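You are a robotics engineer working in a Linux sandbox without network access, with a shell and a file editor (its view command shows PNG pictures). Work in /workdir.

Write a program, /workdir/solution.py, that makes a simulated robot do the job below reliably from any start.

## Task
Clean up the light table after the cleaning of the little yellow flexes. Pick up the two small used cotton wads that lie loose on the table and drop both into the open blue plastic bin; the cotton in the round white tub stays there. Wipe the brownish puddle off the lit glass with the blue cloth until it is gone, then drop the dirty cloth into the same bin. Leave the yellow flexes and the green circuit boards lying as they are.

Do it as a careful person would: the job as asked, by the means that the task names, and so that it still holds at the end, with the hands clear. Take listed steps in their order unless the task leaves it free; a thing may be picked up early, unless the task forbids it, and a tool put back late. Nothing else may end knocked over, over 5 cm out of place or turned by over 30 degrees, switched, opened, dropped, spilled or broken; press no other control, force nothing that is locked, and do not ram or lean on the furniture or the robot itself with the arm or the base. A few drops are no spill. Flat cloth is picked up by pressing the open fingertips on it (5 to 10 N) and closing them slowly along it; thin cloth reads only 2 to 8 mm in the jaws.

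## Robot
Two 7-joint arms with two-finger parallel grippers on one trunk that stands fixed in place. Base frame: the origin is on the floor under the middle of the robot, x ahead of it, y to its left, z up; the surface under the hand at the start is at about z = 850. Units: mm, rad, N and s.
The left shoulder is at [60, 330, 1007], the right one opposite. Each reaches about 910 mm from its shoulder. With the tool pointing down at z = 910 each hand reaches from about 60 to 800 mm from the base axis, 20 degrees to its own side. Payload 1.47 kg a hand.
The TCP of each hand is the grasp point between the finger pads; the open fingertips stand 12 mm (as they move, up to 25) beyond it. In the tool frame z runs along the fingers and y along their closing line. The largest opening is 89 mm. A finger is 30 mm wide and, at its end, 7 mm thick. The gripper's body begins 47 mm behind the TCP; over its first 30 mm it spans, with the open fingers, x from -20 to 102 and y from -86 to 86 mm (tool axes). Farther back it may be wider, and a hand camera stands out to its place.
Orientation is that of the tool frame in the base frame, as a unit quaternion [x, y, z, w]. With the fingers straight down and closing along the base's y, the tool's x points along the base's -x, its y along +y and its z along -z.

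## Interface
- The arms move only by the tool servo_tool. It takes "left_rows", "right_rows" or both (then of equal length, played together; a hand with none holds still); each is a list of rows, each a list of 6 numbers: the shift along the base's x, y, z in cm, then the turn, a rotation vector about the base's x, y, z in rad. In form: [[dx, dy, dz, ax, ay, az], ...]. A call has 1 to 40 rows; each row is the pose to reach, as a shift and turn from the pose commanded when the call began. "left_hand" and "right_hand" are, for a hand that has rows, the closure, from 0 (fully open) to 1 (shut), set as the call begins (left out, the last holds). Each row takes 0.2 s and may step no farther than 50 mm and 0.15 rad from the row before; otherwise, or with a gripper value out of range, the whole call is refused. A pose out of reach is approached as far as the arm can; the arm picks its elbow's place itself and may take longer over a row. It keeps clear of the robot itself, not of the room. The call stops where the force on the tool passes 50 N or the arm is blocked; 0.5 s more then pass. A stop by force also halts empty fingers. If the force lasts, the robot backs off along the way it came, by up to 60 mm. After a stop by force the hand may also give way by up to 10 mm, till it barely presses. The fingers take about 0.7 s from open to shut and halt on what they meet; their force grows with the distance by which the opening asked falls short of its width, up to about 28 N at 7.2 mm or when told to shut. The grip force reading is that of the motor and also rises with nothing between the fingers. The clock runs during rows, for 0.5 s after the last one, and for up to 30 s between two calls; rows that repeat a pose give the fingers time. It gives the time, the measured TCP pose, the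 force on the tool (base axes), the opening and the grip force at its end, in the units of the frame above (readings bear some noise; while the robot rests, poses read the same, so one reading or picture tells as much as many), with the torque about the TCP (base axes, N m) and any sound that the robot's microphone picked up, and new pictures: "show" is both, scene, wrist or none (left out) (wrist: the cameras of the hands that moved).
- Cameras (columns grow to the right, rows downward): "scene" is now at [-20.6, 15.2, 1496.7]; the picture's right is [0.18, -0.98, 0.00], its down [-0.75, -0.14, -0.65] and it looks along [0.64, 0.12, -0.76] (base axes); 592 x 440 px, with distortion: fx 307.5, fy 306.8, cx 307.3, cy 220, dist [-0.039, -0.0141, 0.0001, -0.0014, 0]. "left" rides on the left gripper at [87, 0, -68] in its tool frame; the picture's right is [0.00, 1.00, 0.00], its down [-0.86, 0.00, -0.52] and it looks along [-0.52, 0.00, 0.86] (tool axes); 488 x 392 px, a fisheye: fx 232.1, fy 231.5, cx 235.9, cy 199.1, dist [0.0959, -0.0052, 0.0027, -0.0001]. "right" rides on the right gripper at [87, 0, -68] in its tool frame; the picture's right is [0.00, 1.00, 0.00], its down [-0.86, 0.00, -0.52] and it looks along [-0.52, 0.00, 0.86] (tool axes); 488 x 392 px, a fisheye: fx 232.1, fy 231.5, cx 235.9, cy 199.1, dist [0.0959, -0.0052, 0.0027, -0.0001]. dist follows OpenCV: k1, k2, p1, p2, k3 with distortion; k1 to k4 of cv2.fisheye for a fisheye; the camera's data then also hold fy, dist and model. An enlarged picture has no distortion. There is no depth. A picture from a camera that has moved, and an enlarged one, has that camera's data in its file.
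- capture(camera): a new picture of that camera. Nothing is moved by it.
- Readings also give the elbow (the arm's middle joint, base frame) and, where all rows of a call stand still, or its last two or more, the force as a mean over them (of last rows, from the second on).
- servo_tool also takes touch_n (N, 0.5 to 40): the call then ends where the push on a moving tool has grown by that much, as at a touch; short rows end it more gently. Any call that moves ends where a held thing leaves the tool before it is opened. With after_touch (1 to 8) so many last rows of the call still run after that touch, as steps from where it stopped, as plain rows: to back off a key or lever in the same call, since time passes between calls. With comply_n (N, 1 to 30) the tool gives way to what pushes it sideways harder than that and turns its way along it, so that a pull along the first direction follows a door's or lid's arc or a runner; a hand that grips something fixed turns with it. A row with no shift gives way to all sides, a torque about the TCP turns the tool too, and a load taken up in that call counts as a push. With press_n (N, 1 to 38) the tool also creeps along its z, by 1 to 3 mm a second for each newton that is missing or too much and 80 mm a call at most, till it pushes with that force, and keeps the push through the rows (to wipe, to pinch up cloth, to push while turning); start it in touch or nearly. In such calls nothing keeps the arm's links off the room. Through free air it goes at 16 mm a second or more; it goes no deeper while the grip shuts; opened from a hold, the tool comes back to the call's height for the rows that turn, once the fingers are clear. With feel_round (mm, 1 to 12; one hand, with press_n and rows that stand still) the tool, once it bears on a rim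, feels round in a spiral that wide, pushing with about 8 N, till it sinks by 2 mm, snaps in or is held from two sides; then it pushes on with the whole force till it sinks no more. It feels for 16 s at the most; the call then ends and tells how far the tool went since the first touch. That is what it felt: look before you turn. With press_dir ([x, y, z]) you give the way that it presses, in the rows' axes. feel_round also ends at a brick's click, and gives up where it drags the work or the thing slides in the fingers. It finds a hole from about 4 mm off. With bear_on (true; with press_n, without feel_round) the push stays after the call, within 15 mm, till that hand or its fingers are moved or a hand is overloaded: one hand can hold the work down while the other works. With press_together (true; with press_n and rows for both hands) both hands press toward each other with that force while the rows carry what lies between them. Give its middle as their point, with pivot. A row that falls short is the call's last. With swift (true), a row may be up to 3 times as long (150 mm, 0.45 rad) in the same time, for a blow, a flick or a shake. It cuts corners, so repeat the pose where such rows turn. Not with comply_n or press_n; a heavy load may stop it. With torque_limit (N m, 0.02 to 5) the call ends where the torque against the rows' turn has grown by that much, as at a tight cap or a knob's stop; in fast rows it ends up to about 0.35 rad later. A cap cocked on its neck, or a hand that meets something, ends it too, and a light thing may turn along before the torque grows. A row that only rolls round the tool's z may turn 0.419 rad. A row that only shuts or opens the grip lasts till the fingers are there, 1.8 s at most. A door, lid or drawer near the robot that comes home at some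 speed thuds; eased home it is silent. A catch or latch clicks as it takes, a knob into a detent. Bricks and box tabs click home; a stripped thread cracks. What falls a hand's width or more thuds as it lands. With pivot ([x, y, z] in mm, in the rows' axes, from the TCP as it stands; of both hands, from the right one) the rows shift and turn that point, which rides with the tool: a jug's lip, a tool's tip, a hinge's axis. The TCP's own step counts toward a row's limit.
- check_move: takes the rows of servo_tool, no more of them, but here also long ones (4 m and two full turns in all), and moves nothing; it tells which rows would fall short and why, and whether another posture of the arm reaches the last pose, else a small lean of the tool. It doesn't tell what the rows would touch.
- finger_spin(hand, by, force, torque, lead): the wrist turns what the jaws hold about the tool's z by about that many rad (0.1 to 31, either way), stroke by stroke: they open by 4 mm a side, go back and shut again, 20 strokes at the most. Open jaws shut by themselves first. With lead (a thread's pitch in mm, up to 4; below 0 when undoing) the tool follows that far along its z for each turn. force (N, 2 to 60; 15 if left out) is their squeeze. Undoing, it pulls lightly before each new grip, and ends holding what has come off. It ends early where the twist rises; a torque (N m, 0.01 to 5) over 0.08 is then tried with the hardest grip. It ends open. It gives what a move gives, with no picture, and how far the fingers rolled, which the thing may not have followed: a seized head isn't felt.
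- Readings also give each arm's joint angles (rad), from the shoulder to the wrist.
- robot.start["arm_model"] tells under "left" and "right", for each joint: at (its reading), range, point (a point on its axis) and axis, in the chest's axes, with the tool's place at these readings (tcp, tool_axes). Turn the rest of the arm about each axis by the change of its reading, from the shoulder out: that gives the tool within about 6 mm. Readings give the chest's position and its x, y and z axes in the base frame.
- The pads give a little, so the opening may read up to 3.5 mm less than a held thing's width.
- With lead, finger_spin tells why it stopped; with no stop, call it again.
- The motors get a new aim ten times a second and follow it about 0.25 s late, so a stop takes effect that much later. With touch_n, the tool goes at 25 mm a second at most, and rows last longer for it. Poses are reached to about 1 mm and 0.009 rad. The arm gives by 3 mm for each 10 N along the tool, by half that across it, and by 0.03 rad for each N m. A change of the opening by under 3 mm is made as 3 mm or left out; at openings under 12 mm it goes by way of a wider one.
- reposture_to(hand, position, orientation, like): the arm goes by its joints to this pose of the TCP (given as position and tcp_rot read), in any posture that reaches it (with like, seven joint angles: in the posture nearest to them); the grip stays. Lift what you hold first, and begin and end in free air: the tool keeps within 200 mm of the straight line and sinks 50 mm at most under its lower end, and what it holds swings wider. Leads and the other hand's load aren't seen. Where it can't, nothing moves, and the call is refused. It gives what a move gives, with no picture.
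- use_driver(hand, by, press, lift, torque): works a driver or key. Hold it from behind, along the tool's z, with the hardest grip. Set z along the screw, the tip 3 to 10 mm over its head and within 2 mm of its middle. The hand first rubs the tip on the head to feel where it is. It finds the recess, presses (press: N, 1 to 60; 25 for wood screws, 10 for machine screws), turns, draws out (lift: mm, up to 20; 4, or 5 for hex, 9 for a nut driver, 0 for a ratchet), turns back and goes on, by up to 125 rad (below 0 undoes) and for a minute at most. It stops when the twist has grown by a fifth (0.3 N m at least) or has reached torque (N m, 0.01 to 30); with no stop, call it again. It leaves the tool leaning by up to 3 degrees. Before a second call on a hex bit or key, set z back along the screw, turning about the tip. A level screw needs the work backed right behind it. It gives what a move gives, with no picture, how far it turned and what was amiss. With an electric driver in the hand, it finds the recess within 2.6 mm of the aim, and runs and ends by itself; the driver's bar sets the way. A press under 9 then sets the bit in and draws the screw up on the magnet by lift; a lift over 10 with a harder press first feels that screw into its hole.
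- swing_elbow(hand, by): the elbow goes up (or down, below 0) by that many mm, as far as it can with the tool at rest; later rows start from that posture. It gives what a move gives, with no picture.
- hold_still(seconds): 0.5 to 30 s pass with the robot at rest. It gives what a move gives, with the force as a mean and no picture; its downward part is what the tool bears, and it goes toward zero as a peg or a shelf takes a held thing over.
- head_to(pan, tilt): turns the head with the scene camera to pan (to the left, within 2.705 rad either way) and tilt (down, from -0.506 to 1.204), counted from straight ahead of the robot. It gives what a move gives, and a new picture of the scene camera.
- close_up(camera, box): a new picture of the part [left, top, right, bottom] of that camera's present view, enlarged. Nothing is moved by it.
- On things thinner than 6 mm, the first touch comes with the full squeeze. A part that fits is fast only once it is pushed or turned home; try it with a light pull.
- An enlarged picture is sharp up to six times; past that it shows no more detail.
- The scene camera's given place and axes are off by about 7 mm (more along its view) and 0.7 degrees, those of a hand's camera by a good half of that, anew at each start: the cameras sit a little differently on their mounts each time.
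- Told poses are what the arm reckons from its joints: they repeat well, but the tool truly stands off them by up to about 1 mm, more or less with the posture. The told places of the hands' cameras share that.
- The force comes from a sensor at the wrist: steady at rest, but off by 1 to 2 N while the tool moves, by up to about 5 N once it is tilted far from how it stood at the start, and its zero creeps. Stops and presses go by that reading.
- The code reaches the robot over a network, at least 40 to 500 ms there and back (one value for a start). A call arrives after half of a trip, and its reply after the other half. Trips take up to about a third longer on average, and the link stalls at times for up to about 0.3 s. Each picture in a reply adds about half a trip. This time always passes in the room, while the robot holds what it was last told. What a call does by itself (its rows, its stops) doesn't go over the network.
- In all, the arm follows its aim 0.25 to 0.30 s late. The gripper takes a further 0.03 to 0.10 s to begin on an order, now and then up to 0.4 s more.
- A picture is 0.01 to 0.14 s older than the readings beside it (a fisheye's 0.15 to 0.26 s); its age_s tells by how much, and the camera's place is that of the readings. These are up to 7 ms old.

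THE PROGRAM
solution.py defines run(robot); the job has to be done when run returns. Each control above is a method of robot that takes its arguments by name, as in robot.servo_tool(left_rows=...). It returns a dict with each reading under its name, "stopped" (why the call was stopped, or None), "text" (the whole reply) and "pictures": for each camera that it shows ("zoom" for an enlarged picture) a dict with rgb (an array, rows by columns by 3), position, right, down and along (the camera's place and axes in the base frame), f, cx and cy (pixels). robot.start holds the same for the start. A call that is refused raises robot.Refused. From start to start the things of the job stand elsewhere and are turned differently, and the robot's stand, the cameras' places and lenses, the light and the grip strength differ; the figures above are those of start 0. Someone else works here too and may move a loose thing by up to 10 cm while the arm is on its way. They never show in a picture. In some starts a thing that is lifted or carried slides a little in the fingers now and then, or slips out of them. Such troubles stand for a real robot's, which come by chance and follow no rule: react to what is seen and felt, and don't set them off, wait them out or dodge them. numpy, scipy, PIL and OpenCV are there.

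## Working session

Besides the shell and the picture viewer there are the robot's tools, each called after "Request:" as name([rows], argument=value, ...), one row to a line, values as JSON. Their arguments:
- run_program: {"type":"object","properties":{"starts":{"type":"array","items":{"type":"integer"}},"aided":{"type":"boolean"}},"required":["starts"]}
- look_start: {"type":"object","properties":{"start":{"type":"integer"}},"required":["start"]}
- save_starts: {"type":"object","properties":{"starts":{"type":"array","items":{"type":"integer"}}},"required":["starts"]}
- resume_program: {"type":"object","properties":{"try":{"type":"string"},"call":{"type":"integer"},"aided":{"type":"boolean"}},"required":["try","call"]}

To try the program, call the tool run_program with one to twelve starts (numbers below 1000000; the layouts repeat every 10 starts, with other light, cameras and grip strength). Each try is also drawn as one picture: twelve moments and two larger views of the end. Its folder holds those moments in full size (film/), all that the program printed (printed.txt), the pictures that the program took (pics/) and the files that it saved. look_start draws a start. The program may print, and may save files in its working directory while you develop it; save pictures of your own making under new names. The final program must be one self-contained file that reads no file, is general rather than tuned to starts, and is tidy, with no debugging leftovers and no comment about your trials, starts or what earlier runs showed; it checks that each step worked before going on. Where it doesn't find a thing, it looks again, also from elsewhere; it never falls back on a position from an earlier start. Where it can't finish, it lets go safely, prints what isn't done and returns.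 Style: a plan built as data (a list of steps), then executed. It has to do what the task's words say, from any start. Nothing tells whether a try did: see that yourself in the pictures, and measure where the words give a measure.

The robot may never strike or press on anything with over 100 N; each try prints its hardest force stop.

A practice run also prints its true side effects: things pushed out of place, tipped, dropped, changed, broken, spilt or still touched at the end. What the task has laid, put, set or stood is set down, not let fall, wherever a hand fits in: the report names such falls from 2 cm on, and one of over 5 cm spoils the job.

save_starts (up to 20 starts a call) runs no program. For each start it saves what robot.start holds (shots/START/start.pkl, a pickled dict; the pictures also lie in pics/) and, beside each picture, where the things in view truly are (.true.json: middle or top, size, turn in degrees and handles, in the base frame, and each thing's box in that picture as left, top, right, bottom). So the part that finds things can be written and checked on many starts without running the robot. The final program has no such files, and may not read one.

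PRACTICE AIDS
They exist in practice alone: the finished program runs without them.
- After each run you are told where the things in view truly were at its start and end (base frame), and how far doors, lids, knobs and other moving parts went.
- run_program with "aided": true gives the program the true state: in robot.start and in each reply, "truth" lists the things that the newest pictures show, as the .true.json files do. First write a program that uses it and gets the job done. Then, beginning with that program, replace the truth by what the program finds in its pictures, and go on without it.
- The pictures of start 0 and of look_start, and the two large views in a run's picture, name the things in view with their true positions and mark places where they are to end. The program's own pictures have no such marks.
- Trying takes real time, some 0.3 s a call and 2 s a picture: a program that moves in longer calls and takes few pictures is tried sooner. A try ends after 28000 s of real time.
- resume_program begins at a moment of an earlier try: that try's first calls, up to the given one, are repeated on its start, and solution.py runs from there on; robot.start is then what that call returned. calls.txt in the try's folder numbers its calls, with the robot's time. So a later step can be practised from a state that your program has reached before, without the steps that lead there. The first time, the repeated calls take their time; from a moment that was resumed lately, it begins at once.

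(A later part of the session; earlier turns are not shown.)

```bash
cd /workdir && cat src/30_wads.py src/40_bin.py src/50_glass.py
```

```text
# ---------------------------------------------------------------- finding the wads

Wad = namedtuple("Wad", "middle points contrast width length fill grain")
RING = 19.0                     # a circle this far from a wad's middle lies wholly on its background


def stands_out(patch, background, lit):
    """How unlike a grey patch its background is: lit, much darker, or coloured. From 1 on it counts.

    Cotton in the white tub has none of these round it.
    """
    light, red, blue = np.moveaxis(background - patch, -1, 0)
    return np.maximum.reduce([lit * light / 0.14, -light / 0.55, -blue / 0.18, -red / 0.25])


def find_wads(view):
    """The loose cotton wads in a top view, the clearest first."""
    kernel = disc(4.5 / view.cell).astype(np.float32)
    inner = cv2.filter2D(view.tones, -1, kernel / kernel.sum())
    lit = view.lit()
    angles = np.arange(16) * math.pi / 8
    ring = np.rint(RING / view.cell * np.c_[np.cos(angles), np.sin(angles)]).astype(int)
    contrast = np.partition([stands_out(inner, np.roll(view.tones, -step, (0, 1)), np.roll(lit, -step, (0, 1)))
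                             for step in ring], 1, axis=0)[1]
    light, red, blue = np.moveaxis(inner, -1, 0)
    grey = (light > math.log(42)) & (np.abs(red + 0.03) < 0.17) & (blue > -0.02) & (blue < 0.48)
    whole = ~grown(np.pad(~view.seen, 1, constant_values=True), RING / view.cell + 3)[1:-1, 1:-1]
    wads = []
    for core in blobs((contrast > 1) & grey & whole, 8 / view.cell ** 2):
        centre = ndimage.maximum_position(ndimage.distance_transform_edt(core))
        wad = cut_out(view, centre, inner[centre], ring, lit, contrast[centre])
        if (wad and 11 <= wad.width <= 30 and 17 <= wad.length <= 38 and 0.55 < wad.fill < 0.86
                and not has_stalk(view, wad, lit)
                and all(np.linalg.norm(wad.middle - other.middle) > 12 for other in wads)):
            wads.append(wad)
    return sorted(wads, key=lambda wad: -wad.contrast)


def cut_out(view, centre, colour, ring, lit, contrast):
    """Part a grey patch from its background and measure it."""
    reach = np.abs(ring).max() + 2
    window = tuple(slice(c - reach, c + reach + 1) for c in centre)
    near = view.tones[window]
    on_ring = tuple((ring + reach).T)
    backgrounds = near[on_ring][stands_out(colour, near[on_ring], lit[window][on_ring]) > 1]
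    like_patch = np.linalg.norm(near - colour, axis=-1)
    like_background = np.linalg.norm(near[:, :, None] - backgrounds, axis=-1).min(axis=-1)
    labels, _ = ndimage.label(opened(ndimage.binary_fill_holes(like_patch < like_background), 2.5 / view.cell))
    if not labels[reach, reach]:
        return None
    mask = labels == labels[reach, reach]
    points = view.xy[window][mask]
    width, length = np.sort(cv2.minAreaRect(points.astype(np.float32))[1]) + view.cell
    ripple = near[..., 0] - cv2.GaussianBlur(near[..., 0], (0, 0), 2 / view.cell)
    inside = ~grown(~mask, 3.5 / view.cell)
    grain = ripple[inside].std() if inside.any() else 0.0
    return Wad(points.mean(axis=0), points, float(contrast), width, length,
               len(points) * view.cell ** 2 / (width * length), grain)


def has_stalk(view, patch, lit):
    """Whether a thin stick leads away from a patch, which makes it the head of a swab."""
    light = view.tones[..., 0]
    thin = cv2.morphologyEx(light, cv2.MORPH_BLACKHAT, disc(4 / view.cell)) > 0.25
    thin &= grown(lit, 5 / view.cell)
    for angle in np.arange(0, 2 * math.pi, 0.05):
        along = patch.middle + np.arange(20, 45)[:, None] * [math.cos(angle), math.sin(angle)]
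        if view.sample(thin, along).mean() > 0.85:
            return True
    return False


# ---------------------------------------------------------------- finding the bin and the cloth

def bin_blue(tone):
    _, red, blue = np.moveaxis(tone, -1, 0)
    return (blue > 0.5) & (blue - red > 0.75) & (blue + 0.56 * red > 0.33)


def cloth_blue(tone):
    light, red, blue = np.moveaxis(tone, -1, 0)
    return (light > 3.5) & (blue > 0.34) & (red < -0.26) & (blue - red > 0.64) & ~bin_blue(tone)


class Bin:
    """The bin's place on the table; its heading points along it, out of its low end."""

    def __init__(self, x, y, heading):
        self.middle, self.heading = np.array([x, y]), heading
        self.axes = np.array([[math.cos(heading), math.sin(heading)], [-math.sin(heading), math.cos(heading)]])

    def local(self, xy):
        return (np.asarray(xy)[..., :2] - self.middle) @ self.axes.T

    def world(self, local):
        return np.asarray(local) @ self.axes + self.middle

    def holds(self, xy, margin=0.0):
        return (np.abs(self.local(xy)) < np.array([BIN_LENGTH, BIN_WIDTH]) / 2 + margin).all(axis=-1)

    def distance(self, points, hollow=False):
        """Distance of points from the bin: from its walls if hollow, else from its whole block."""
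        beyond = np.abs(self.local(points)) - np.array([BIN_LENGTH, BIN_WIDTH]) / 2
        inside = np.minimum(beyond.max(axis=-1), 0)
        level = np.linalg.norm(np.maximum(beyond, 0), axis=-1)
        level = level + (np.maximum(-inside - 8, 0) if hollow else inside)
        above = points[..., 2] - RIM
        return np.where(above > 0, np.hypot(np.maximum(level, 0), above), level)

    def hides(self, eye, points):
        """Which points the bin hides from an eye."""
        sight = points + np.linspace(0, 1, 60).reshape((-1,) + (1,) * points.ndim) * (eye - points)
        return (self.holds(sight, 5) & (sight[..., 2] < RIM)).any(axis=0)

    def faces(self):
        """Outlines of the four walls."""
        corners = self.world(np.array([[1, 1], [-1, 1], [-1, -1], [1, -1]]) * [BIN_LENGTH / 2, BIN_WIDTH / 2])
        share = np.linspace(0, 1, 7)[:-1, None]
        loops = [at_height(corners, TABLE)]
        for k, top in enumerate([RIM, RIM, RIM, TABLE + BIN_LIP]):
            a, b = corners[k], corners[(k + 1) % 4]
            loops.append(np.array([[*a, TABLE], [*b, TABLE], [*b, top], [*a, top]]))
        loops = np.array(loops)
        edges = loops[:, :, None] + share * (np.roll(loops, -1, axis=1) - loops)[:, :, None]
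        return edges.reshape(len(loops), -1, 3)


def point_at(pic, u, v, z):
    """Where the ray through a pixel meets a height."""
    def miss(xy):
        column, row = project(pic, at_height(xy, z))
        return (column - u) ** 2 + (row - v) ** 2
    ahead = pic["position"] + pic["along"] * (z - pic["position"][2]) / pic["along"][2]
    simplex = ahead[:2] + np.array([[0, 0], [60, 0], [0, 60]])
    return minimize(miss, ahead[:2], method="Nelder-Mead", options={"initial_simplex": simplex}).x


def find_bin(pic, known=None):
    """Fit the bin's outline to the deep blue in a picture; None if it does not fit."""
    tone = cv2.GaussianBlur(tones(pic["rgb"]), (0, 0), 1.2)
    counts = np.ones(tone.shape[:2], bool)
    if pic.get("model") == "fisheye":
        counts &= ~own_hand(tone)
    parts = blobs(opened(bin_blue(tone) & counts, 2), 1200)
    if not parts:
        return None
    blue = bin_blue(tone) & grown(parts[0], 25) & counts
    counts &= ~opened(cloth_blue(tone), 2)
    worth = np.where(blue, 1.0, -1.0 * counts).astype(np.float32)

    def misfit(place):
        drawn = np.zeros(worth.shape, np.uint8)
        for u, v in zip(*project(pic, Bin(*place).faces())):
            if (u > -900).sum() > 2:
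                cv2.fillPoly(drawn, [np.rint(np.c_[u, v][u > -900] * 16).astype(np.int32)], 1, shift=4)
        return -float(worth[drawn > 0].sum()) / blue.sum()

    def refine(place, stride):
        simplex = np.vstack([place, place + np.diag([stride, stride, stride / 100])])
        return minimize(misfit, place, method="Nelder-Mead",
                        options={"initial_simplex": simplex, "xatol": 0.2, "fatol": 2e-4})

    row, column = ndimage.center_of_mass(parts[0])
    middle = point_at(pic, column, row, TABLE + BIN_HEIGHT / 2)
    guesses = sorted((np.r_[middle, heading] for heading in np.arange(16) * math.pi / 8), key=misfit)[:4]
    if known is not None:
        guesses.append(np.r_[known.middle, known.heading])
    best = min((refine(guess, 20) for guess in guesses), key=lambda fit: fit.fun)
    best = min((refine(best.x + [0, 0, turn], 6) for turn in (0, math.pi)), key=lambda fit: fit.fun)
    found = Bin(*best.x)
    found.fit = -best.fun
    return found if best.fun < -0.7 else None


def own_hand(tone):
    """The part of a hand camera's picture where the hand itself may show, and its blind corners."""
    rows, columns = tone.shape[:2]
    v, u = np.mgrid[:rows, :columns]
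    return (v > 0.6 * rows) | (np.hypot(u - columns / 2, v - rows / 2) > 0.52 * columns)


def find_cloth(view, least=2000):
    """The places that the cloth covers in a top view, or None."""
    mask = cv2.morphologyEx((cloth_blue(view.tones) & view.seen).astype(np.uint8), cv2.MORPH_CLOSE, disc(2))
    parts = blobs(opened(mask, 6 / view.cell), least / view.cell ** 2)
    return view.xy[ndimage.binary_fill_holes(parts[0])] if parts else None


# ---------------------------------------------------------------- finding the puddle and what lies about

def find_liquid(view):
    """Where brownish liquid tints the lit glass: it is darker and less blue than the glass round it."""
    light, red, blue = np.moveaxis(view.tones, -1, 0)
    lit = view.lit()
    if lit.sum() * view.cell ** 2 < 4000:
        return np.zeros_like(lit)
    glass = lit & (light >= np.percentile(light[lit], 35))
    dimmer = np.median(light[glass]) - light
    warm = blue - red < max(np.median((blue - red)[glass]) - 0.11, 0.17)
    tinted = view.seen & (dimmer > 0.12) & (dimmer < 0.6) & warm & (blue > -0.12) & (red > -0.12)
    return opened(tinted, 2.5 / view.cell)


def find_things(view):
    """Where flexes, boards and other things lie, in a view of the glass from above."""
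    _, red, blue = np.moveaxis(view.tones, -1, 0)
    lit = view.lit()
    on_glass = ndimage.binary_closing(np.pad(lit, 40, mode="edge"), disc(6), int(round(3 / view.cell)))
    on_glass = on_glass[40:-40, 40:-40] & ~lit
    yellow_or_green = (blue < -0.45) | ((red < -0.3) & (blue < 0.15))
    return opened(view.seen & (on_glass | yellow_or_green) & ~bin_blue(view.tones) & ~find_liquid(view),
                  1 / view.cell)
```

```bash
cd /workdir && cat src/60_geometry.py src/65_planning.py
```

```text
# ---------------------------------------------------------------- the hand's shape and reach
# A pose is [x, y, z, yaw, lean x, lean y]: the TCP's place, the hand's turn about the vertical,
# and the way and the angle by which the fingers point off straight down.

SIDE = {"left": 1, "right": -1}
OTHER = {"left": "right", "right": "left"}
DOWN = Rotation.from_quat([0, 1, 0, 0])
CAMERA = np.array([87.0, 0.0, -68.0])       # in the tool frame
FULL_OPENING = 89.0
ARM_STRETCH = 636.0                         # from shoulder to wrist, with a little in reserve
WRIST_BEHIND, WRIST_ASIDE = 247.0, 76.0     # the wrist's offset from the TCP
ALOFT = RIM + 30                            # a travelling hand keeps all of itself and its load above this


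def pose_at(xy, z, yaw, lean=(0, 0)):
    return np.array([xy[0], xy[1], z, yaw, lean[0], lean[1]], float)


def attitude(pose):
    return Rotation.from_rotvec([pose[5], -pose[4], 0]) * Rotation.from_rotvec([0, 0, pose[3]]) * DOWN


def lean_of(direction):
    level = np.hypot(*direction[:2])
    return direction[:2] / max(level, 1e-9) * math.atan2(level, -direction[2])


def unit(angle):
    return np.array([math.cos(angle), math.sin(angle)])


def shoulder(hand):
    return np.array([60.0, 330.0 * SIDE[hand], 1007.0])


def wrist_turn(hand, xy, yaw):
    """How far the last joint stands from its lower stop, roughly, for a yaw at a place."""
    x, y = np.asarray(xy)[:2] - shoulder(hand)[:2]
    return SIDE[hand] * (yaw - math.atan2(y, x))


def yaws_for(hand, xy, step=math.pi / 12, phase=0.0):
    """The yaws, a step apart, that the wrist can take at a place."""
    count = int(2 * math.pi / step) + 4
    yaws = phase % step + step * np.arange(-count, count + 1)
    return [yaw for yaw in yaws if 0.15 <= wrist_turn(hand, xy, yaw) <= 5.35]


def in_reach(hand, pose):
    axis = attitude(pose).apply([0, 0, 1])
    flange = pose[:3] - WRIST_BEHIND * axis - shoulder(hand)
    along = flange @ axis
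    return math.hypot(along, np.linalg.norm(flange - along * axis) - WRIST_ASIDE) <= ARM_STRETCH


def leaned_to_reach(hand, pose, most=1.05):
    """The pose with the least outward lean added that brings it into reach, or None."""
    outward = pose[:2] - shoulder(hand)[:2]
    for extra in np.arange(0, most + 1e-6, 0.035):
        leaned = pose + np.r_[0, 0, 0, 0, extra * outward / np.linalg.norm(outward)]
        if in_reach(hand, leaned):
            return leaned
    return None


def tip_length(opening):
    """How far the fingertips stand beyond the TCP."""
    return float(np.interp(opening, [0, 22, 45, 67, 89], [24.8, 25.5, 23.8, 19.7, 12.4]))


@functools.lru_cache(maxsize=None)
def hand_shape(opening):
    """Points on the outside of the hand in the tool frame; the fingertips' corners come first."""
    tip, finger, knuckle = tip_length(opening), opening / 2 + 8, 49 + 0.41 * opening
    points = [[x, y, tip] for x, y in product((-16, 16), (-finger, finger))]
    parts = [(tip - 12, tip - 55, (-16, 16), finger + 6),
             (tip - 55, tip - 95, (-16, 16), knuckle),
             (-45, -80, (-28, 28), 54),
             (-80, -110, (-32, 32), 54),
             (-110, -190, (-39, 39), 54),
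             (-190, -250, (-56, 56), 56),
             (-58, -102, (70, 111), 17),
             (-88, -130, (30, 80), 8)]
    for front, back, (x0, x1), half in parts:
        xs, ys = np.linspace(x0, x1, 2 + int((x1 - x0) / 14)), np.linspace(-half, half, 2 + int(half / 7))
        rim = [(x, y) for x, y in product(xs, ys) if x in (x0, x1) or abs(y) == half]
        points += [[x, y, z] for z in np.linspace(front, back, 2 + int((front - back) / 16)) for x, y in rim]
    return np.array(points)


def hand_points(pose, opening):
    return pose[:3] + attitude(pose).apply(hand_shape(round(opening)))


def on_table(xy, yaw, lean, opening):
    """The pose in which the fingertips, with their middle over xy, just touch the table."""
    pose = pose_at(xy, 0, yaw, lean)
    tips = attitude(pose).apply(hand_shape(round(opening))[:4])
    pose[:2] -= tips[:, :2].mean(axis=0)
    pose[2] = TABLE - tips[:, 2].min()
    return pose


def backed_off(pose, distance):
    return pose - np.r_[attitude(pose).apply([0, 0, distance]), 0, 0, 0]


def aloft(hand, xy, yaw, hang=0.0):
    """A pose in reach over a place, with the hand and what hangs from it above the bin; or None."""
    z = ALOFT + max(hang, 26)
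    for _ in range(6):
        pose = leaned_to_reach(hand, pose_at(xy, z, yaw))
        if pose is None:
            return None
        short = ALOFT - hand_points(pose, 45)[:, 2].min()
        if short < 1:
            return pose
        z += short + 2
    return None


def looking(eye, target, yaw, ahead):
    """The pose that puts the hand's camera at an eye point, the target that angle ahead of the fingers' way."""
    pose = pose_at(eye, eye[2], yaw, lean_of(target - eye) - ahead * unit(yaw))
    pose[:3] -= attitude(pose).apply(CAMERA)
    return pose


def between(poses, step, turn=0.13):
    """The poses along straight lines through the given ones, no farther apart than a step and a turn."""
    path = []
    for a, b in zip(poses, poses[1:]):
        angle = abs(b[3] - a[3]) + np.linalg.norm(b[4:] - a[4:])
        count = max(1, math.ceil(np.linalg.norm(b[:3] - a[:3]) / step), math.ceil(angle / turn))
        path += [a + (b - a) * k / count for k in range(1, count + 1)]
    return path


# ---------------------------------------------------------------- choosing poses

class Setback(Exception):
    """Something did not go as planned; the step may be tried again."""


Grasp = namedtuple("Grasp", "hover near touch opening")
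Load = namedtuple("Load", "hand hang half_length")      # what hangs from a hand: how far down, how far along tool x
LEANS = [np.zeros(2)] + [angle * unit(k * math.pi / 6) for angle in (0.12, 0.22, 0.33, 0.45) for k in range(12)]
BIN_GAP = 9.0                   # the least room that is left between the hand and the bin


def bin_room(bin_, poses, opening, hollow=False):
    return min(bin_.distance(hand_points(pose, opening), hollow).min() for pose in poses)


def crowding(room, enough):
    """A cost that grows from 0 to 1 as the room shrinks from enough to nothing, and on beyond that."""
    return max(0.0, 1 - room / enough) ** 2


def room_round(things, xy, yaw, half_length, half_width):
    """Distance of the nearest thing from a rectangle under the hand; negative inside it."""
    if not len(things):
        return 1e3
    offsets = things - xy
    beyond = np.abs(np.c_[offsets @ unit(yaw), offsets @ unit(yaw + math.pi / 2)]) - [half_length, half_width]
    return float((np.linalg.norm(np.maximum(beyond, 0), axis=1) + np.minimum(beyond.max(axis=1), 0)).min())


def best_grasp(hand, bin_, options, near_height):
    """Of the options (cost, place, yaw, opening), leaned as needed, the best that clears the bin on its way."""
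    ranked = sorted(((cost + 6 * np.linalg.norm(lean), k, m) for k, (cost, *_) in enumerate(options)
                     for m, lean in enumerate(LEANS)))
    best, best_cost = None, math.inf
    for cost, k, m in ranked:
        if cost >= best_cost:
            break
        _, xy, yaw, opening = options[k]
        touch = on_table(xy, yaw, LEANS[m], opening)
        near = backed_off(touch, near_height)
        room = bin_room(bin_, [touch], opening)
        if room < BIN_GAP or cost + 4 * crowding(room, 30) >= best_cost or not in_reach(hand, near):
            continue
        hover = aloft(hand, near[:2] + away_from(bin_, near[:2]), yaw)
        if hover is None:
            continue
        room = min(room, bin_room(bin_, between([hover, near], 15), opening))
        if room >= BIN_GAP and cost + 4 * crowding(room, 30) < best_cost:
            best, best_cost = Grasp(hover, near, touch, opening), cost + 4 * crowding(room, 30)
    if best is None:
        raise Setback("there is no room for the hand there")
    return best


def away_from(bin_, xy):
    """A shift off the bin's wall for a place that is close to it."""
    half = np.array([BIN_LENGTH, BIN_WIDTH]) / 2
    outward = xy - bin_.world(np.clip(bin_.local(xy), -half, half))
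    gap = np.linalg.norm(outward)
    return outward / max(gap, 1e-6) * np.clip(70 - gap, 0, 40)


def plan_wad_grasp(hand, bin_, wad, things):
    """Fingers on both sides of the wad, as far as can be from the things beside it."""
    options = []
    for yaw in yaws_for(hand, wad.middle):
        along, across = unit(yaw), unit(yaw + math.pi / 2)
        spread = (wad.points - wad.middle) @ across
        middle = wad.middle + across * (spread.max() + spread.min()) / 2
        for shift, slack in product((0, -3, 3, -6, 6), (9, 5)):
            xy, opening = middle + shift * along, np.ptp(spread) + 2 * slack
            room = room_round(things, xy, yaw, 16, opening / 2 + 8)
            cost = (6 * crowding(room, 10) + 0.012 * shift ** 2 + 0.1 * (9 - slack) + 0.01 * opening
                    + 0.05 * wrist_turn(hand, xy, yaw))
            options.append((cost, xy, yaw, opening))
    return best_grasp(hand, bin_, options, 24)


def plan_cloth_grasp(hand, bin_, cloth, things):
    """A pinch in the cloth's middle, square to its edges where there is room for that."""
    middle = cloth[np.argmin(np.linalg.norm(cloth - cloth.mean(axis=0), axis=1))]
    edge = math.radians(cv2.minAreaRect(cloth.astype(np.float32))[2])
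    options = []
    for yaw in yaws_for(hand, middle, phase=edge):
        for shift, opening in product([(0, 0), (12, 0), (-12, 0), (0, 12), (0, -12)], (FULL_OPENING, 70)):
            xy = middle + shift
            room = room_round(things, xy, yaw, 16, opening / 2 + 8)
            cost = (abs(math.sin(2 * (yaw - edge))) + 0.04 * np.linalg.norm(shift) + 0.02 * (FULL_OPENING - opening)
                    + 6 * crowding(room, 10) + 0.05 * wrist_turn(hand, xy, yaw))
            options.append((cost, xy, yaw, opening))
    return best_grasp(hand, bin_, options, 24)


def plan_drop(hand, bin_, yaw_now, load, opening):
    """The poses over the bin and as deep in it as the hand fits; a long load lies along the bin."""
    best, best_cost = None, math.inf
    step = math.pi if load.half_length else math.pi / 2
    spots = (-8, -25, 15) if load.half_length else (-15, -45, 20)
    for (rank, spot), skew in product(enumerate(spots), (0, -0.25, 0.25)):
        xy = bin_.world([spot, 0])
        for yaw in yaws_for(hand, xy, step, bin_.heading + skew):
            hover = aloft(hand, xy, yaw, load.hang)
            for tip_z in np.arange(RIM - 65, ALOFT, 10) if hover is not None else ():
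                pose = leaned_to_reach(hand, pose_at(xy, tip_z + 25, yaw))
                if pose is None:
                    continue
                pose[:2] -= attitude(pose).apply([0, 0, 25])[:2]
                cost = tip_z / 50 + rank + 3 * abs(skew) + 0.25 * abs(yaw - yaw_now) + 3 * np.linalg.norm(pose[4:])
                if cost < best_cost and bin_room(bin_, between([hover, pose], 20), opening, hollow=True) >= 16:
                    best, best_cost = (hover, pose), cost
    if best is None:
        raise Setback("the bin is out of reach")
    return best


def plan_wipe(hand, bin_, load, liquid, things):
    """Lanes across the liquid, broadside on, that keep the hand off the bin and the cloth off the things."""
    middle = liquid.mean(axis=0)
    best, best_cost = None, math.inf
    for yaw, (inset, overrun) in product(yaws_for(hand, middle), [(15, 5), (22, -5), (30, -15), (45, -25)]):
        axes = np.array([unit(yaw), unit(yaw + math.pi / 2)])
        local = (liquid - middle) @ axes.T
        centre = (local.min(axis=0) + local.max(axis=0)) / 2
        half = np.maximum(np.ptp(local, axis=0) / 2 + [-inset, overrun], [0, 15])
        lanes = np.linspace(-half[0], half[0], 1 + math.ceil(2 * half[0] / 22))
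        stops = np.array([[lane, end * half[1]] for lane in lanes for end in (-1, 1)])
        for shift in [np.zeros(2)] + [12 * unit(k * math.pi / 2) for k in range(4)]:
            places = middle + shift + (centre + stops) @ axes
            missed = (np.abs(local - centre - shift @ axes.T) > half + [25, 10]).any(axis=1).mean()
            room = room_round(things, places.mean(axis=0), yaw, half[0] + load.half_length, half[1] + 50)
            rough = 5 * missed + 6 * crowding(room, 20) + 0.05 * wrist_turn(hand, middle, yaw)
            for lean in LEANS:
                cost = rough + 6 * np.linalg.norm(lean)
                if cost >= best_cost:
                    break
                poses = [on_table(xy, yaw, lean, 7) for xy in places]
                room = bin_room(bin_, [poses[k] for k in (0, 1, -2, -1)], 7)
                cost += 4 * crowding(room, 45)
                if (room >= BIN_GAP + 5 and cost < best_cost
                        and all(in_reach(hand, backed_off(pose, 30)) for pose in poses)):
                    best, best_cost = poses, cost
    if best is None:
        raise Setback("there is no room to wipe")
    return best


def plan_glass_view(hand, bin_, middle):
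    """A slanting look from the robot's side: only so does the lamp shine behind all of the glass."""
    spots = at_height(middle + np.array(list(product((-50, 0, 50), repeat=2))), TABLE)
    best, best_cost = None, math.inf
    for aside, height in product(range(-320, 321, 80), (270, 330)):
        eye = np.r_[middle + [-0.75 * height - 40, aside], TABLE + height]
        hidden = bin_.hides(eye, spots).mean()
        for yaw in yaws_for(hand, eye, math.pi / 6):
            pose = looking(eye, at_height(middle, TABLE), yaw, 0.3)
            lean = np.linalg.norm(pose[4:])
            cost = 10 * hidden + lean + abs(aside) / 500 + height / 500 + max(0, -SIDE[hand] * pose[1]) / 100
            if (cost < best_cost and lean < 0.9 and in_reach(hand, pose)
                    and hand_points(pose, FULL_OPENING)[:, 2].min() > ALOFT):
                best, best_cost = pose, cost
    if best is None:
        raise Setback("the glass cannot be seen from anywhere")
    return best


def plan_top_view(hand, xy, height, yaw_now, before=0.0, unlike=None):
    """A look down on a place, if wanted with a yaw that is unlike a given one by a quarter turn or more."""
    best, best_cost = None, math.inf
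    for yaw in yaws_for(hand, xy):
        pose = leaned_to_reach(hand, pose_at(xy + (CAMERA[0] - before) * unit(yaw), TABLE + height + CAMERA[2], yaw))
        if pose is None or (unlike is not None and math.cos(yaw - unlike) > 0.05):
            continue
        cost = 8 * np.linalg.norm(pose[4:]) + 0.3 * abs(yaw - yaw_now)
        if (cost < best_cost and 0.15 <= wrist_turn(hand, pose, yaw) <= 5.35
                and hand_points(pose, 45)[:, 2].min() > ALOFT - 5):
            best, best_cost = pose, cost
    if best is None:
        raise Setback("that place is out of reach")
    return best
```

```bash
cd /workdir && cat src/70_body.py; cat dev/trace.py
```

```text
# ---------------------------------------------------------------- moving and looking

class Body:
    """The robot's controls in terms of poses, with its latest readings."""

    def __init__(self, robot):
        self.robot = robot
        self.readings = dict(robot.start)
        self.camera_shift = {hand: np.zeros(3) for hand in SIDE}    # of each hand's camera, in the tool frame
        self.parked = set()

    def call(self, control, **arguments):
        try:
            reply = getattr(self.robot, control)(**arguments)
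        except self.robot.Refused as refusal:
            raise Setback(f"{control} was refused: {refusal}") from refusal
        self.readings.update(reply)
        return reply

    def rotation(self, hand):
        return Rotation.from_quat(self.readings[hand + "_tcp_rot"])

    def opening(self, hand):
        return self.readings[hand + "_grip_width"]

    def pose(self, hand):
        position, rotation = self.readings[hand + "_position"], self.rotation(hand)
        lean = lean_of(rotation.apply([0, 0, 1]))
        yaw = (Rotation.from_rotvec([-lean[1], lean[0], 0]) * rotation * DOWN.inv()).as_rotvec()[2]
        wound = self.readings[hand + "_joint angles"][6] + math.pi - 0.3
        yaw += SIDE[hand] * 2 * math.pi * round((wound - wrist_turn(hand, position, yaw)) / (2 * math.pi))
        return pose_at(position, position[2], yaw, lean)

    def rows(self, hand, path):
        origin, back = self.pose(hand)[:3], self.rotation(hand).inv()
        return [np.r_[(pose[:3] - origin) / 10, (attitude(pose) * back).as_rotvec()].tolist() for pose in path]

    def legs(self, hand, poses, step):
        """The way through the poses, cut into pieces that fit one call each."""
        path = between([self.pose(hand)] + list(poses), step)
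        count = math.ceil(len(path) / 38) if abs(path[-1][3] - path[0][3]) < 2.8 else math.ceil(len(path) / 20)
        return [list(leg) + [leg[-1]] for leg in np.array_split(path, count)]

    def move(self, hand, poses, step=40.0, opening=None, **options):
        """Go straight through the poses; gives why the arm stopped early, or None."""
        self.parked.discard(hand)
        if opening is not None:
            options[hand + "_hand"] = closure(opening)
        for leg in self.legs(hand, poses, step):
            stopped = self.call("servo_tool", **{hand + "_rows": self.rows(hand, leg)}, **options)["stopped"]
            if stopped:
                return stopped
        return None

    def grip(self, hand, opening, rows=3, **options):
        self.call("servo_tool", **{hand + "_rows": [[0.0] * 6] * rows, hand + "_hand": closure(opening)}, **options)

    def miss(self, hand, pose):
        """How far the hand is from a pose, a turn counted at 100 mm from the TCP."""
        angle = (attitude(pose) * self.rotation(hand).inv()).magnitude()
        return np.linalg.norm(self.pose(hand)[:3] - pose[:3]) + 100 * angle

    def travel(self, hand, pose, step=40.0, opening=None):
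        """Go to a pose in the free air above the bin, in another posture of the arm if need be."""
        self.park(OTHER[hand])
        self.fly(hand, pose, step, opening)

    def fly(self, hand, pose, step=40.0, opening=None):
        for _ in range(3):
            stopped = self.move(hand, [pose], step, opening)
            if abs(self.readings[hand + "_joint angles"][0]) > 2.7:
                self.unwind_shoulder(hand)
            if self.miss(hand, pose) < 10:
                return
        raise Setback(f"the {hand} arm does not get there ({stopped})")

    def unwind_shoulder(self, hand):
        """Take the mirrored posture of the shoulder, whose first joint is far from its stops."""
        first, second, third, *rest = self.readings[hand + "_joint angles"]
        like = [first - math.copysign(math.pi, first), -second,
                float(np.clip(third - math.copysign(math.pi, third), -2.8, 2.8)), *rest]
        self.call("reposture_to", hand=hand, position=self.readings[hand + "_position"],
                  orientation=self.readings[hand + "_tcp_rot"], like=like)

    def rise(self, hand, hang=0.0):
        """Back out along the fingers and go up, till the hand and its load are above the bin."""
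        pose = self.pose(hand)
        if min(hand_points(pose, self.opening(hand))[:, 2].min(), pose[2] - hang) < ALOFT - 10:
            out = backed_off(pose, 25)
            top = aloft(hand, out[:2], pose[3], hang)
            upright = pose_at(out, max(out[2], ALOFT + max(hang, 26)), pose[3], pose[4:])
            self.move(hand, [out, upright if top is None or in_reach(hand, upright) else top], 20)

    def park(self, hand):
        if hand not in self.parked:
            self.rise(hand)
            self.fly(hand, pose_at([290, 450 * SIDE[hand]], 1190, 0.55 * SIDE[hand]), 45)
            self.parked.add(hand)

    def lower(self, hand, pose):
        """Go down gently, and stop at anything that is in the way."""
        stopped = self.move(hand, [pose], 10, touch_n=7)
        if self.miss(hand, pose) > 8:
            raise Setback(f"the {hand} hand met something on its way down ({stopped})")

    def touch_down(self, hand, pose, give):
        """Feel for the table, on which the fingers stand in that pose; it may be met up to `give` higher."""
        for _ in range(2):
            stopped = self.move(hand, [backed_off(pose, -8)], 2, touch_n=2.5)
            if self.pose(hand)[2] - pose[2] < give and stopped:
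                return
        raise Setback("the fingers did not meet the table where it should be")

    def picture(self, camera):
        return self.corrected(camera, self.call("capture", camera=camera)["pictures"][camera])

    def close_up(self, camera, points):
        """An enlarged picture of the part of a camera's view that shows these points."""
        whole = self.lens(camera)
        u, v = project(whole, points)
        rows, columns = whole["rgb"].shape[:2]
        u, v = u[u > -900], v[u > -900]
        if len(u) < 2:
            raise Setback("the place is not in the camera's view")
        box = np.clip([u.min(), v.min(), u.max(), v.max()], 0, [columns, rows] * 2).round().astype(int)
        if min(box[2:] - box[:2]) < 20:
            raise Setback("the place is not in the camera's view")
        return self.corrected(camera, self.call("close_up", camera=camera, box=box.tolist())["pictures"]["zoom"])

    def lens(self, camera):
        """A camera's data for where it is now, without taking a picture."""
        if camera == "scene":
            return self.head_picture
        start = self.robot.start
        pic = dict(start["pictures"][camera])
        turn = self.rotation(camera) * Rotation.from_quat(start[camera + "_tcp_rot"]).inv()
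        pic.update({axis: turn.apply(pic[axis]) for axis in ("right", "down", "along")})
        pic["position"] = self.pose(camera)[:3] + self.rotation(camera).apply(CAMERA)
        return pic

    def corrected(self, camera, pic):
        if camera == "scene":
            return pic
        return dict(pic, position=pic["position"] + self.rotation(camera).apply(self.camera_shift[camera]))

    def turn_head(self, pan, tilt):
        self.head_picture = self.call("head_to", pan=pan, tilt=tilt)["pictures"]["scene"]
        return self.head_picture


def closure(opening):
    return float(np.clip(1 - opening / FULL_OPENING, 0, 1))


def square(xy, half, z=TABLE):
    return at_height(np.asarray(xy) + np.asarray(half) * np.array(list(product((-1, 0, 1), repeat=2))), z)



# development trace
import time as _time
def _log(*a):
    with open('log.txt', 'a') as f: print(*a, file=f)
_call = Body.call
def _traced(self, control, **a):
    rep = _call(self, control, **a); self.n = getattr(self, 'n', 0) + 1
    h = a.get('hand') or ('left' if 'left_rows' in a else 'right' if 'right_rows' in a else None)
    if h:
        o = {k: v for k, v in a.items() if k in ('touch_n', 'press_n', h + '_hand')}
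        _log(f"{self.n} t={rep['t']} {control[:5]} {h} n={len(a.get(h + '_rows', []))} {o} p={self.pose(h)[:3].round(0)} {self.pose(h)[3:].round(2)} F={rep[h + '_wrist_force']} w={rep[h + '_grip_width']} gf={rep[h + '_finger_force']} j={np.round(rep[h + '_joint angles'], 1).tolist()} {(rep['stopped'] or '')[:130]} {rep.get('sound', '')}")
    else: _log(self.n, control, a)
    for t in rep.get('truth', []):
        if 'wad' in t['name'] or 'bin' in t['name'] or 'cloth' in t['name']:
            old = _seen.get(t['name'])
            if old is None or np.linalg.norm(np.subtract(old, t['centre'])) > 3: _log('      TRUTH', t['name'], t['centre'], t.get('yaw', ''))
            _seen[t['name']] = t['centre']
    return rep
_seen = {}
Body.call = _traced
def _brief(r):
    if isinstance(r, Bin): return f"Bin({r.middle.round(1)}, {math.degrees(r.heading) + 90:.0f}, fit {r.fit:.2f})"
    if isinstance(r, Wad): return f"Wad({r.middle.round(1)} c={r.contrast:.1f} {r.width:.0f}x{r.length:.0f})"
    if isinstance(r, np.ndarray): return str(r.round(2).tolist()) if r.size < 10 else f"{len(r)} pts at {r.mean(axis=0).round(0) if len(r) else ''}"
    if isinstance(r, (list, tuple)): return '[' + ', '.join(map(_brief, r)) + ']'
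    return str(r)[:60] if not isinstance(r, dict) else 'pic'
def _wrap(f, name):
    def g(*a, **k):
        t = _time.process_time()
        try: r = f(*a, **k)
        except Setback as e:
            _log('   >', name, 'SETBACK', e); raise
        _log('   >', name, _brief(r), f"({_time.process_time() - t:.1f}s)"); return r
    return g
for _n in ('find_bin', 'find_wads', 'find_cloth', 'plan_wad_grasp', 'plan_cloth_grasp', 'plan_drop', 'plan_wipe'):
    globals()[_n] = _wrap(globals()[_n], _n)
for _n in ('measure_wad', 'count_wads', 'inspect_glass', 'cloth_is_at', 'pick_up_cloth'):
    setattr(Job, _n, _wrap(getattr(Job, _n), _n))
_print = print
def print(*a):
    _log('#####', *a); _print(*a)
```

```bash
cd /workdir && cat src/80_job.py src/90_plan.py
```

```text
# ---------------------------------------------------------------- the job

class Job:
    """What is known of the table, and the actions and checks that the plan is made of."""

    def __init__(self, robot):
        self.body = Body(robot)
        self.bin = None
        self.bounds = None          # lowest and highest x and y of the table
        self.sightings = []         # places where a wad was seen and which are still to be visited
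        self.false_leads = []       # places where a close look showed none
        self.wads_in_bin = 0
        self.puddle = None          # the places that it covered at first
        self.liquid = None          # the places that are still wet
        self.things = None          # the places of what lies near the puddle
        self.load = None            # the cloth, while a hand holds it
        self.cloth_place = None
        self.cloth_in_bin = False

    # ---- looking over the table

    def survey(self):
        """With both arms aside, find the table and the bin with the head's camera."""
        for hand in SIDE:
            self.body.park(hand)
        for pan, tilt in ((0.0, 0.85), (0.4, 0.9), (-0.4, 0.9)):
            pic = self.body.turn_head(pan, tilt)
            view = TopView(pic, (700, 100), (500, 1000), 4.0)
            glass = blobs(view.lit(), 30000 / view.cell ** 2)
            found = find_bin(pic)
            if glass and found:
                lit = view.xy[np.any(glass, axis=0)]
                self.bounds = np.array([lit.min(axis=0) - [340, 40], lit.max(axis=0) + 40])
                self.bin = found
                return pic
        raise Setback("the lit table with the blue bin is not in view")

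    def workable(self, xy):
        """Which places are on the table, outside the bin, and near enough to a shoulder."""
        near = [np.linalg.norm(xy - shoulder(hand)[:2], axis=-1) < 770 for hand in SIDE]
        on_top = ((xy > self.bounds[0]) & (xy < self.bounds[1])).all(axis=-1)
        return on_top & (near[0] | near[1]) & ~self.bin.holds(xy)

    def grid(self, step):
        places = np.array(list(product(*(np.arange(*ends, step) for ends in self.bounds.T))))
        return places[self.workable(places)]

    def head_views(self):
        """Enlarged views of the table from the head, the lit glass first."""
        for x, y in product((640, 330), (-10, 400, -420)):
            if self.workable(square((x, y), 170)[:, :2]).any():
                try:
                    pic = self.body.close_up("scene", square((x, y), (190, 245)))
                except Setback:
                    continue
                yield TopView(pic, (x, y), (220, 270), 1.0, WAD_Z)

    def hand_views(self):
        """Views from above with the hands' cameras: first behind the bin, then all over the table."""
        places = self.grid(20)
        hidden = places[self.bin.hides(self.body.head_picture["position"], at_height(places, TABLE))]
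        spots = [hidden.mean(axis=0)] if len(hidden) else []
        spots += sorted(self.grid(230) + 90, key=lambda xy: (xy[1] < 0, abs(xy[1])))
        for xy in spots:
            hand = "left" if xy[1] > 0 else "right"
            try:
                self.body.travel(hand, plan_top_view(hand, xy, 290, self.body.pose(hand)[3], before=50))
            except Setback:
                continue
            yield TopView(self.body.picture(hand), xy, 260, 1.0, WAD_Z)

    def hand_for(self, *places):
        """The hand that best reaches these places and the bin, for which it can lean farther."""
        def strain(hand):
            reach = [np.linalg.norm(xy - shoulder(hand)[:2]) for xy in places]
            return max(*reach, np.linalg.norm(self.bin.middle - shoulder(hand)[:2]) - 100)
        return min(SIDE, key=strain)

    def look_into_bin(self, hand):
        """Measure the bin's place afresh from above it; gives the picture."""
        for _ in range(3):
            self.body.travel(hand, plan_top_view(hand, self.bin.middle, 330, self.body.pose(hand)[3], before=40), 30)
            pic = self.body.picture(hand)
            found = find_bin(pic, self.bin)
            if found is None:
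                break
            shift, self.bin = np.linalg.norm(found.middle - self.bin.middle), found
            if shift < 45:
                return pic
        raise Setback("the bin is not where it was")

    def approach(self, hand, plan, place):
        """Plan a grasp and go down till just above it; next to the bin, measure the bin first."""
        if self.bin.holds(place, 150):
            self.look_into_bin(hand)
        grasp = plan()
        self.body.travel(hand, grasp.hover, opening=grasp.opening)
        self.body.lower(hand, grasp.near)
        return grasp

    def drop_in_bin(self, load):
        """Carry a load over the bin, lower it in and let it go; gives a picture of the bin afterwards."""
        hand = load.hand
        for _ in range(3):
            hover, deep = plan_drop(hand, self.bin, self.body.pose(hand)[3], load, 45)
            self.body.travel(hand, hover, 25)
            found = find_bin(self.body.picture(hand), self.bin)
            if found is None:
                self.look_into_bin(hand)
                continue
            shift = np.linalg.norm(found.world([90, 0]) - self.bin.world([90, 0])) + np.linalg.norm(
                found.middle - self.bin.middle)
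            self.bin = found
            if shift < 12:
                break
        else:
            raise Setback("the bin's place is unsure")
        self.body.lower(hand, deep)
        for opening in (14, 28, 45):
            self.body.grip(hand, opening, rows=2)
        self.load = None
        self.body.move(hand, [hover], 20)
        return self.look_into_bin(hand)

    # ---- the wads

    def find_loose_wads(self):
        """Look for the wads that are still to be binned, with the head and then with the hands."""
        self.survey()
        fresh, doubtful = [], []
        for view in itertools.chain(self.head_views(), self.hand_views()):
            for wad in find_wads(view):
                if self.workable(wad.middle) and not close_to(wad.middle, [other.middle for other in fresh], 35):
                    (doubtful if close_to(wad.middle, self.false_leads, 25) else fresh).append(wad)
            if sum(wad.contrast > 2 for wad in fresh) >= WAD_COUNT - self.wads_in_bin:
                break
        ranked = sorted(fresh, key=lambda wad: -wad.contrast) + doubtful[:1]
        self.sightings = [wad.middle for wad in ranked[:WAD_COUNT - self.wads_in_bin]]
        if not self.sightings:
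            raise Setback("no loose wad is in view")

    def measure_wad(self, hand, guess):
        """Look down on a wad with two yaws: their disagreement tells how the camera sits on the hand."""
        looks = []
        for _ in range(5):
            unlike = looks[0][0][3] if looks else None
            pose = plan_top_view(hand, guess, 250, self.body.pose(hand)[3], unlike=unlike)
            self.body.travel(hand, pose, opening=FULL_OPENING)
            view = TopView(self.body.close_up(hand, square(guess, 70)), guess, 75, 0.5, WAD_Z)
            wad = self.nearest_wad(view, guess)
            if wad is None or np.linalg.norm(wad.middle - guess) > (15 if looks else 35):
                wad = wad or self.nearest_wad(TopView(self.body.picture(hand), guess, 160, 1.0, WAD_Z), guess)
                if wad is None:
                    break
                guess, looks = wad.middle, []
                continue
            guess = wad.middle
            looks.append((pose, wad, self.body.rotation(hand).as_matrix()[:2, :2]))
            if len(looks) == 2:
                (_, first, axes1), (_, second, axes2) = looks
                shift = np.linalg.solve(axes1 - axes2, second.middle - first.middle)
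                self.body.camera_shift[hand][:2] += shift
                things = view.xy[find_things(view) & (distance_from(view.xy, wad.points) > 4)]
                offset = axes2 @ shift
                return wad._replace(middle=wad.middle + offset, points=wad.points + offset), things[::5] + offset
        self.false_leads.append(guess)
        raise Setback("no wad lies where one was seen")

    def nearest_wad(self, view, xy):
        wads = [wad for wad in find_wads(view) if self.workable(wad.middle)]
        return min(wads, key=lambda wad: np.linalg.norm(wad.middle - xy), default=None)

    def bin_a_wad(self):
        if not self.sightings:
            self.find_loose_wads()
        guess = self.sightings.pop(0)
        hand = self.hand_for(guess)
        wad, things = self.measure_wad(hand, guess)
        grasp = self.approach(hand, lambda: plan_wad_grasp(hand, self.bin, wad, things), wad.middle)
        view = TopView(self.body.close_up(hand, square(wad.middle, 45)), wad.middle, 50, 0.5, WAD_Z)
        still = self.nearest_wad(view, wad.middle)
        if still is None or np.linalg.norm(still.middle - wad.middle) > 9:
            self.sightings.insert(0, wad.middle)
            raise Setback("the wad has moved")
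        self.body.touch_down(hand, grasp.touch, 6)
        self.body.grip(hand, 0, rows=5, press_n=2)
        self.body.move(hand, [grasp.near], 10)
        self.body.move(hand, [grasp.hover], 20)
        pic = self.drop_in_bin(Load(hand, 0.0, 0.0))
        before, self.wads_in_bin = self.wads_in_bin, self.count_wads(hand)
        if self.wads_in_bin <= before:
            self.sightings = []
            raise Setback("the wad did not land in the bin")

    def count_wads(self, hand):
        """How many wads lie in the bin, which the hand's camera looks into."""
        floor = at_height(self.bin.world(square((0, 0), (BIN_LENGTH / 2, BIN_WIDTH / 2))[:, :2]), TABLE)
        view = TopView(self.body.close_up(hand, floor), self.bin.middle, 145, 1.0, WAD_Z + 3)
        light, red, blue = np.moveaxis(view.tones, -1, 0)
        inside = self.bin.holds(view.xy) & view.seen
        grey = inside & (blue - red < 0.5) & (light > np.median(light[inside]) - 0.1)
        return sum(1 + (part.sum() > 520) for part in blobs(opened(grey, 3), 100))

    # ---- the puddle

    def find_puddle(self):
        self.survey()
        for view in itertools.chain(self.head_views(), self.hand_views()):
            for part in blobs(find_liquid(view) & self.workable(view.xy), 450 / view.cell ** 2)[:2]:
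                guess = view.xy[part].mean(axis=0)
                self.inspect_glass(self.hand_for(guess), guess)
                if len(self.liquid) * GLASS_CELL ** 2 > 800:
                    self.puddle = self.liquid
                    return
        raise Setback("no puddle is in view")

    def inspect_glass(self, hand, middle):
        """Look at the glass round a place with a hand's camera, and note the liquid and the things there."""
        self.body.fly(hand, plan_glass_view(hand, self.bin, middle), opening=FULL_OPENING)
        view = TopView(self.body.close_up(hand, square(middle + [40, 0], (110, 150))), middle, 200, GLASS_CELL)
        wet = find_liquid(view) & (np.linalg.norm(view.xy - middle, axis=-1) < 130)
        if view.sample(view.lit() | wet, square(middle, 25)[:, :2]).mean() < 0.6:
            raise Setback("the glass is hidden there")
        self.liquid = view.xy[np.any([wet & False] + blobs(wet, 30 / GLASS_CELL ** 2), axis=0)]
        self.things = view.xy[find_things(view) & ~grown(wet, 4)][::5]

    def wipe(self):
        if self.puddle is None:
            self.find_puddle()
        middle = self.puddle.mean(axis=0)
        if not self.holds_cloth():
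            self.pick_up_cloth(middle)
        hand, hang = self.load.hand, self.load.hang
        stops = plan_wipe(hand, self.bin, self.load, self.liquid, self.things)
        first = (stops[0] + stops[-1]) / 2
        self.body.travel(hand, self.over(hand, first[:2] + away_from(self.bin, first[:2]), first[3]), 25)
        self.body.lower(hand, backed_off(first, 22))
        self.body.touch_down(hand, first, 16)
        lanes = [stops[k:k + 2] for k in range(0, len(stops), 2)]
        way = [stop for k, lane in enumerate(lanes) for stop in (lane[::-1] if k % 2 else lane)]
        for stop in way + way[-2::-1] + [first]:
            pose = np.r_[stop[:2], self.body.pose(hand)[2], stop[3:]]
            stopped = self.body.move(hand, [pose], 11, press_n=6)
            if stopped:
                raise Setback(f"the wiping was interrupted ({stopped})")
        self.body.rise(hand, hang)
        aside = (330, 260 * SIDE[hand])
        yaw = min(yaws_for(hand, aside), key=lambda yaw: abs(yaw - first[3]))
        self.body.travel(hand, self.over(hand, aside, yaw), 25)
        self.inspect_glass(OTHER[hand], middle)
        if len(self.liquid):
            raise Setback("some of the puddle is left")

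    def glass_is_clean(self):
        return self.puddle is not None and not len(self.liquid)

    # ---- the cloth

    def over(self, hand, xy, yaw):
        pose = aloft(hand, xy, yaw, self.load.hang)
        if pose is None:
            raise Setback("that place is out of reach")
        return pose

    def holds_cloth(self):
        if self.load and self.body.opening(self.load.hand) < 1.5:
            self.load = None
        return self.load is not None

    def find_the_cloth(self):
        """Roughly where the cloth lies, seen with the head or else with the hands."""
        head = TopView(self.survey(), self.bounds.mean(axis=0), np.ptp(self.bounds, axis=0) / 2, 2.0, TABLE + 2)
        for view in itertools.chain([head], self.hand_views()):
            view.seen &= self.workable(view.xy)
            cloth = find_cloth(view)
            if cloth is not None:
                return cloth.mean(axis=0)
        raise Setback("the cloth is not in view")

    def pick_up_cloth(self, *then):
        guess = self.find_the_cloth()
        hand = self.hand_for(guess, *then)
        for _ in range(3):
            self.body.travel(hand, plan_top_view(hand, guess, 280, self.body.pose(hand)[3], before=60),
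                             opening=FULL_OPENING)
            view = TopView(self.body.picture(hand), guess, 230, 1.5, TABLE + 2)
            view.seen &= ~self.bin.holds(view.xy, -10)
            cloth = find_cloth(view)
            if cloth is None:
                raise Setback("the cloth is not where it was seen")
            shift, guess = np.linalg.norm(cloth.mean(axis=0) - guess), cloth.mean(axis=0)
            if shift < 40:
                break
        things = view.xy[find_things(view) & (distance_from(view.xy, cloth) > 4)][::3]
        grasp = self.approach(hand, lambda: plan_cloth_grasp(hand, self.bin, cloth, things), guess)
        if not self.cloth_is_at(hand, cloth):
            raise Setback("the cloth has moved")
        self.body.touch_down(hand, grasp.touch, 18)
        for opening in [*np.arange(grasp.opening, 15, -13), 0]:
            self.body.grip(hand, opening, press_n=7)
        offsets = cloth - grasp.touch[:2]
        self.load = Load(hand, 10 + np.linalg.norm(offsets, axis=1).max() * 0.8,
                         np.abs(offsets @ unit(grasp.touch[3])).max())
        self.body.move(hand, [grasp.near], 10)
        self.body.move(hand, [grasp.hover], 15)
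        self.body.rise(hand, self.load.hang)
        if not self.holds_cloth():
            raise Setback("the cloth did not come up")

    def cloth_is_at(self, hand, cloth):
        """Whether the cloth, as far as the hand's camera sees it, still covers these places."""
        pic = self.body.picture(hand)
        view = TopView(pic, cloth.mean(axis=0), 170, 2.0, TABLE + 2)
        _, rows = project(pic, at_height(view.xy, TABLE))
        clear = view.seen & (rows < 0.56 * pic["rgb"].shape[0]) & ~self.bin.holds(view.xy, 10)
        expected, seen = (distance_from(view.xy, cloth) < 2) & clear, cloth_blue(view.tones) & clear
        return (expected & seen).sum() > 0.7 * (expected | seen).sum()

    def bin_the_cloth(self):
        if not self.holds_cloth():
            self.pick_up_cloth()
        pic = self.drop_in_bin(self.load)
        view = TopView(pic, self.bin.middle, 260, 2.0, TABLE + 20)
        cloth = find_cloth(view, 1200)
        self.cloth_in_bin = cloth is not None and self.bin.holds(cloth, 15).mean() > 0.9
        if not self.cloth_in_bin:
            raise Setback("the cloth did not land in the bin")

    # ---- between tries and at the end

    def recover(self):
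        """Bring the hands back into the free air."""
        for hand in SIDE:
            self.body.rise(hand, self.load.hang if self.load and self.load.hand == hand else 0.0)

    def clear_hands(self):
        for hand in SIDE:
            self.body.park(hand)

    def hands_are_clear(self):
        return self.load is None and len(self.body.parked) == len(SIDE)


def close_to(xy, places, distance):
    return any(np.linalg.norm(xy - place) < distance for place in places)


def distance_from(xy, points):
    return cKDTree(points).query(xy, distance_upper_bound=30)[0]


# ---------------------------------------------------------------- the plan

Step = namedtuple("Step", "aim action done tries")

PLAN = [
    Step("the first cotton wad is in the bin", Job.bin_a_wad, lambda job: job.wads_in_bin >= 1, 6),
    Step("the second cotton wad is in the bin", Job.bin_a_wad, lambda job: job.wads_in_bin >= WAD_COUNT, 6),
    Step("the puddle is wiped off the glass", Job.wipe, Job.glass_is_clean, 7),
    Step("the cloth is in the bin", Job.bin_the_cloth, lambda job: job.cloth_in_bin, 6),
    Step("the hands are clear", Job.clear_hands, Job.hands_are_clear, 2),
]


def carry_out(job, step):
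    """Try a step till its check holds; gives whether it does."""
    for attempt in range(step.tries):
        if step.done(job):
            break
        try:
            if attempt:
                job.recover()
            step.action(job)
        except Setback as setback:
            print(f"Setback: {setback}.")
    return step.done(job)


def run(robot):
    job = Job(robot)
    for step in PLAN:
        print("Done:" if carry_out(job, step) else "NOT done:", step.aim + ".")
```

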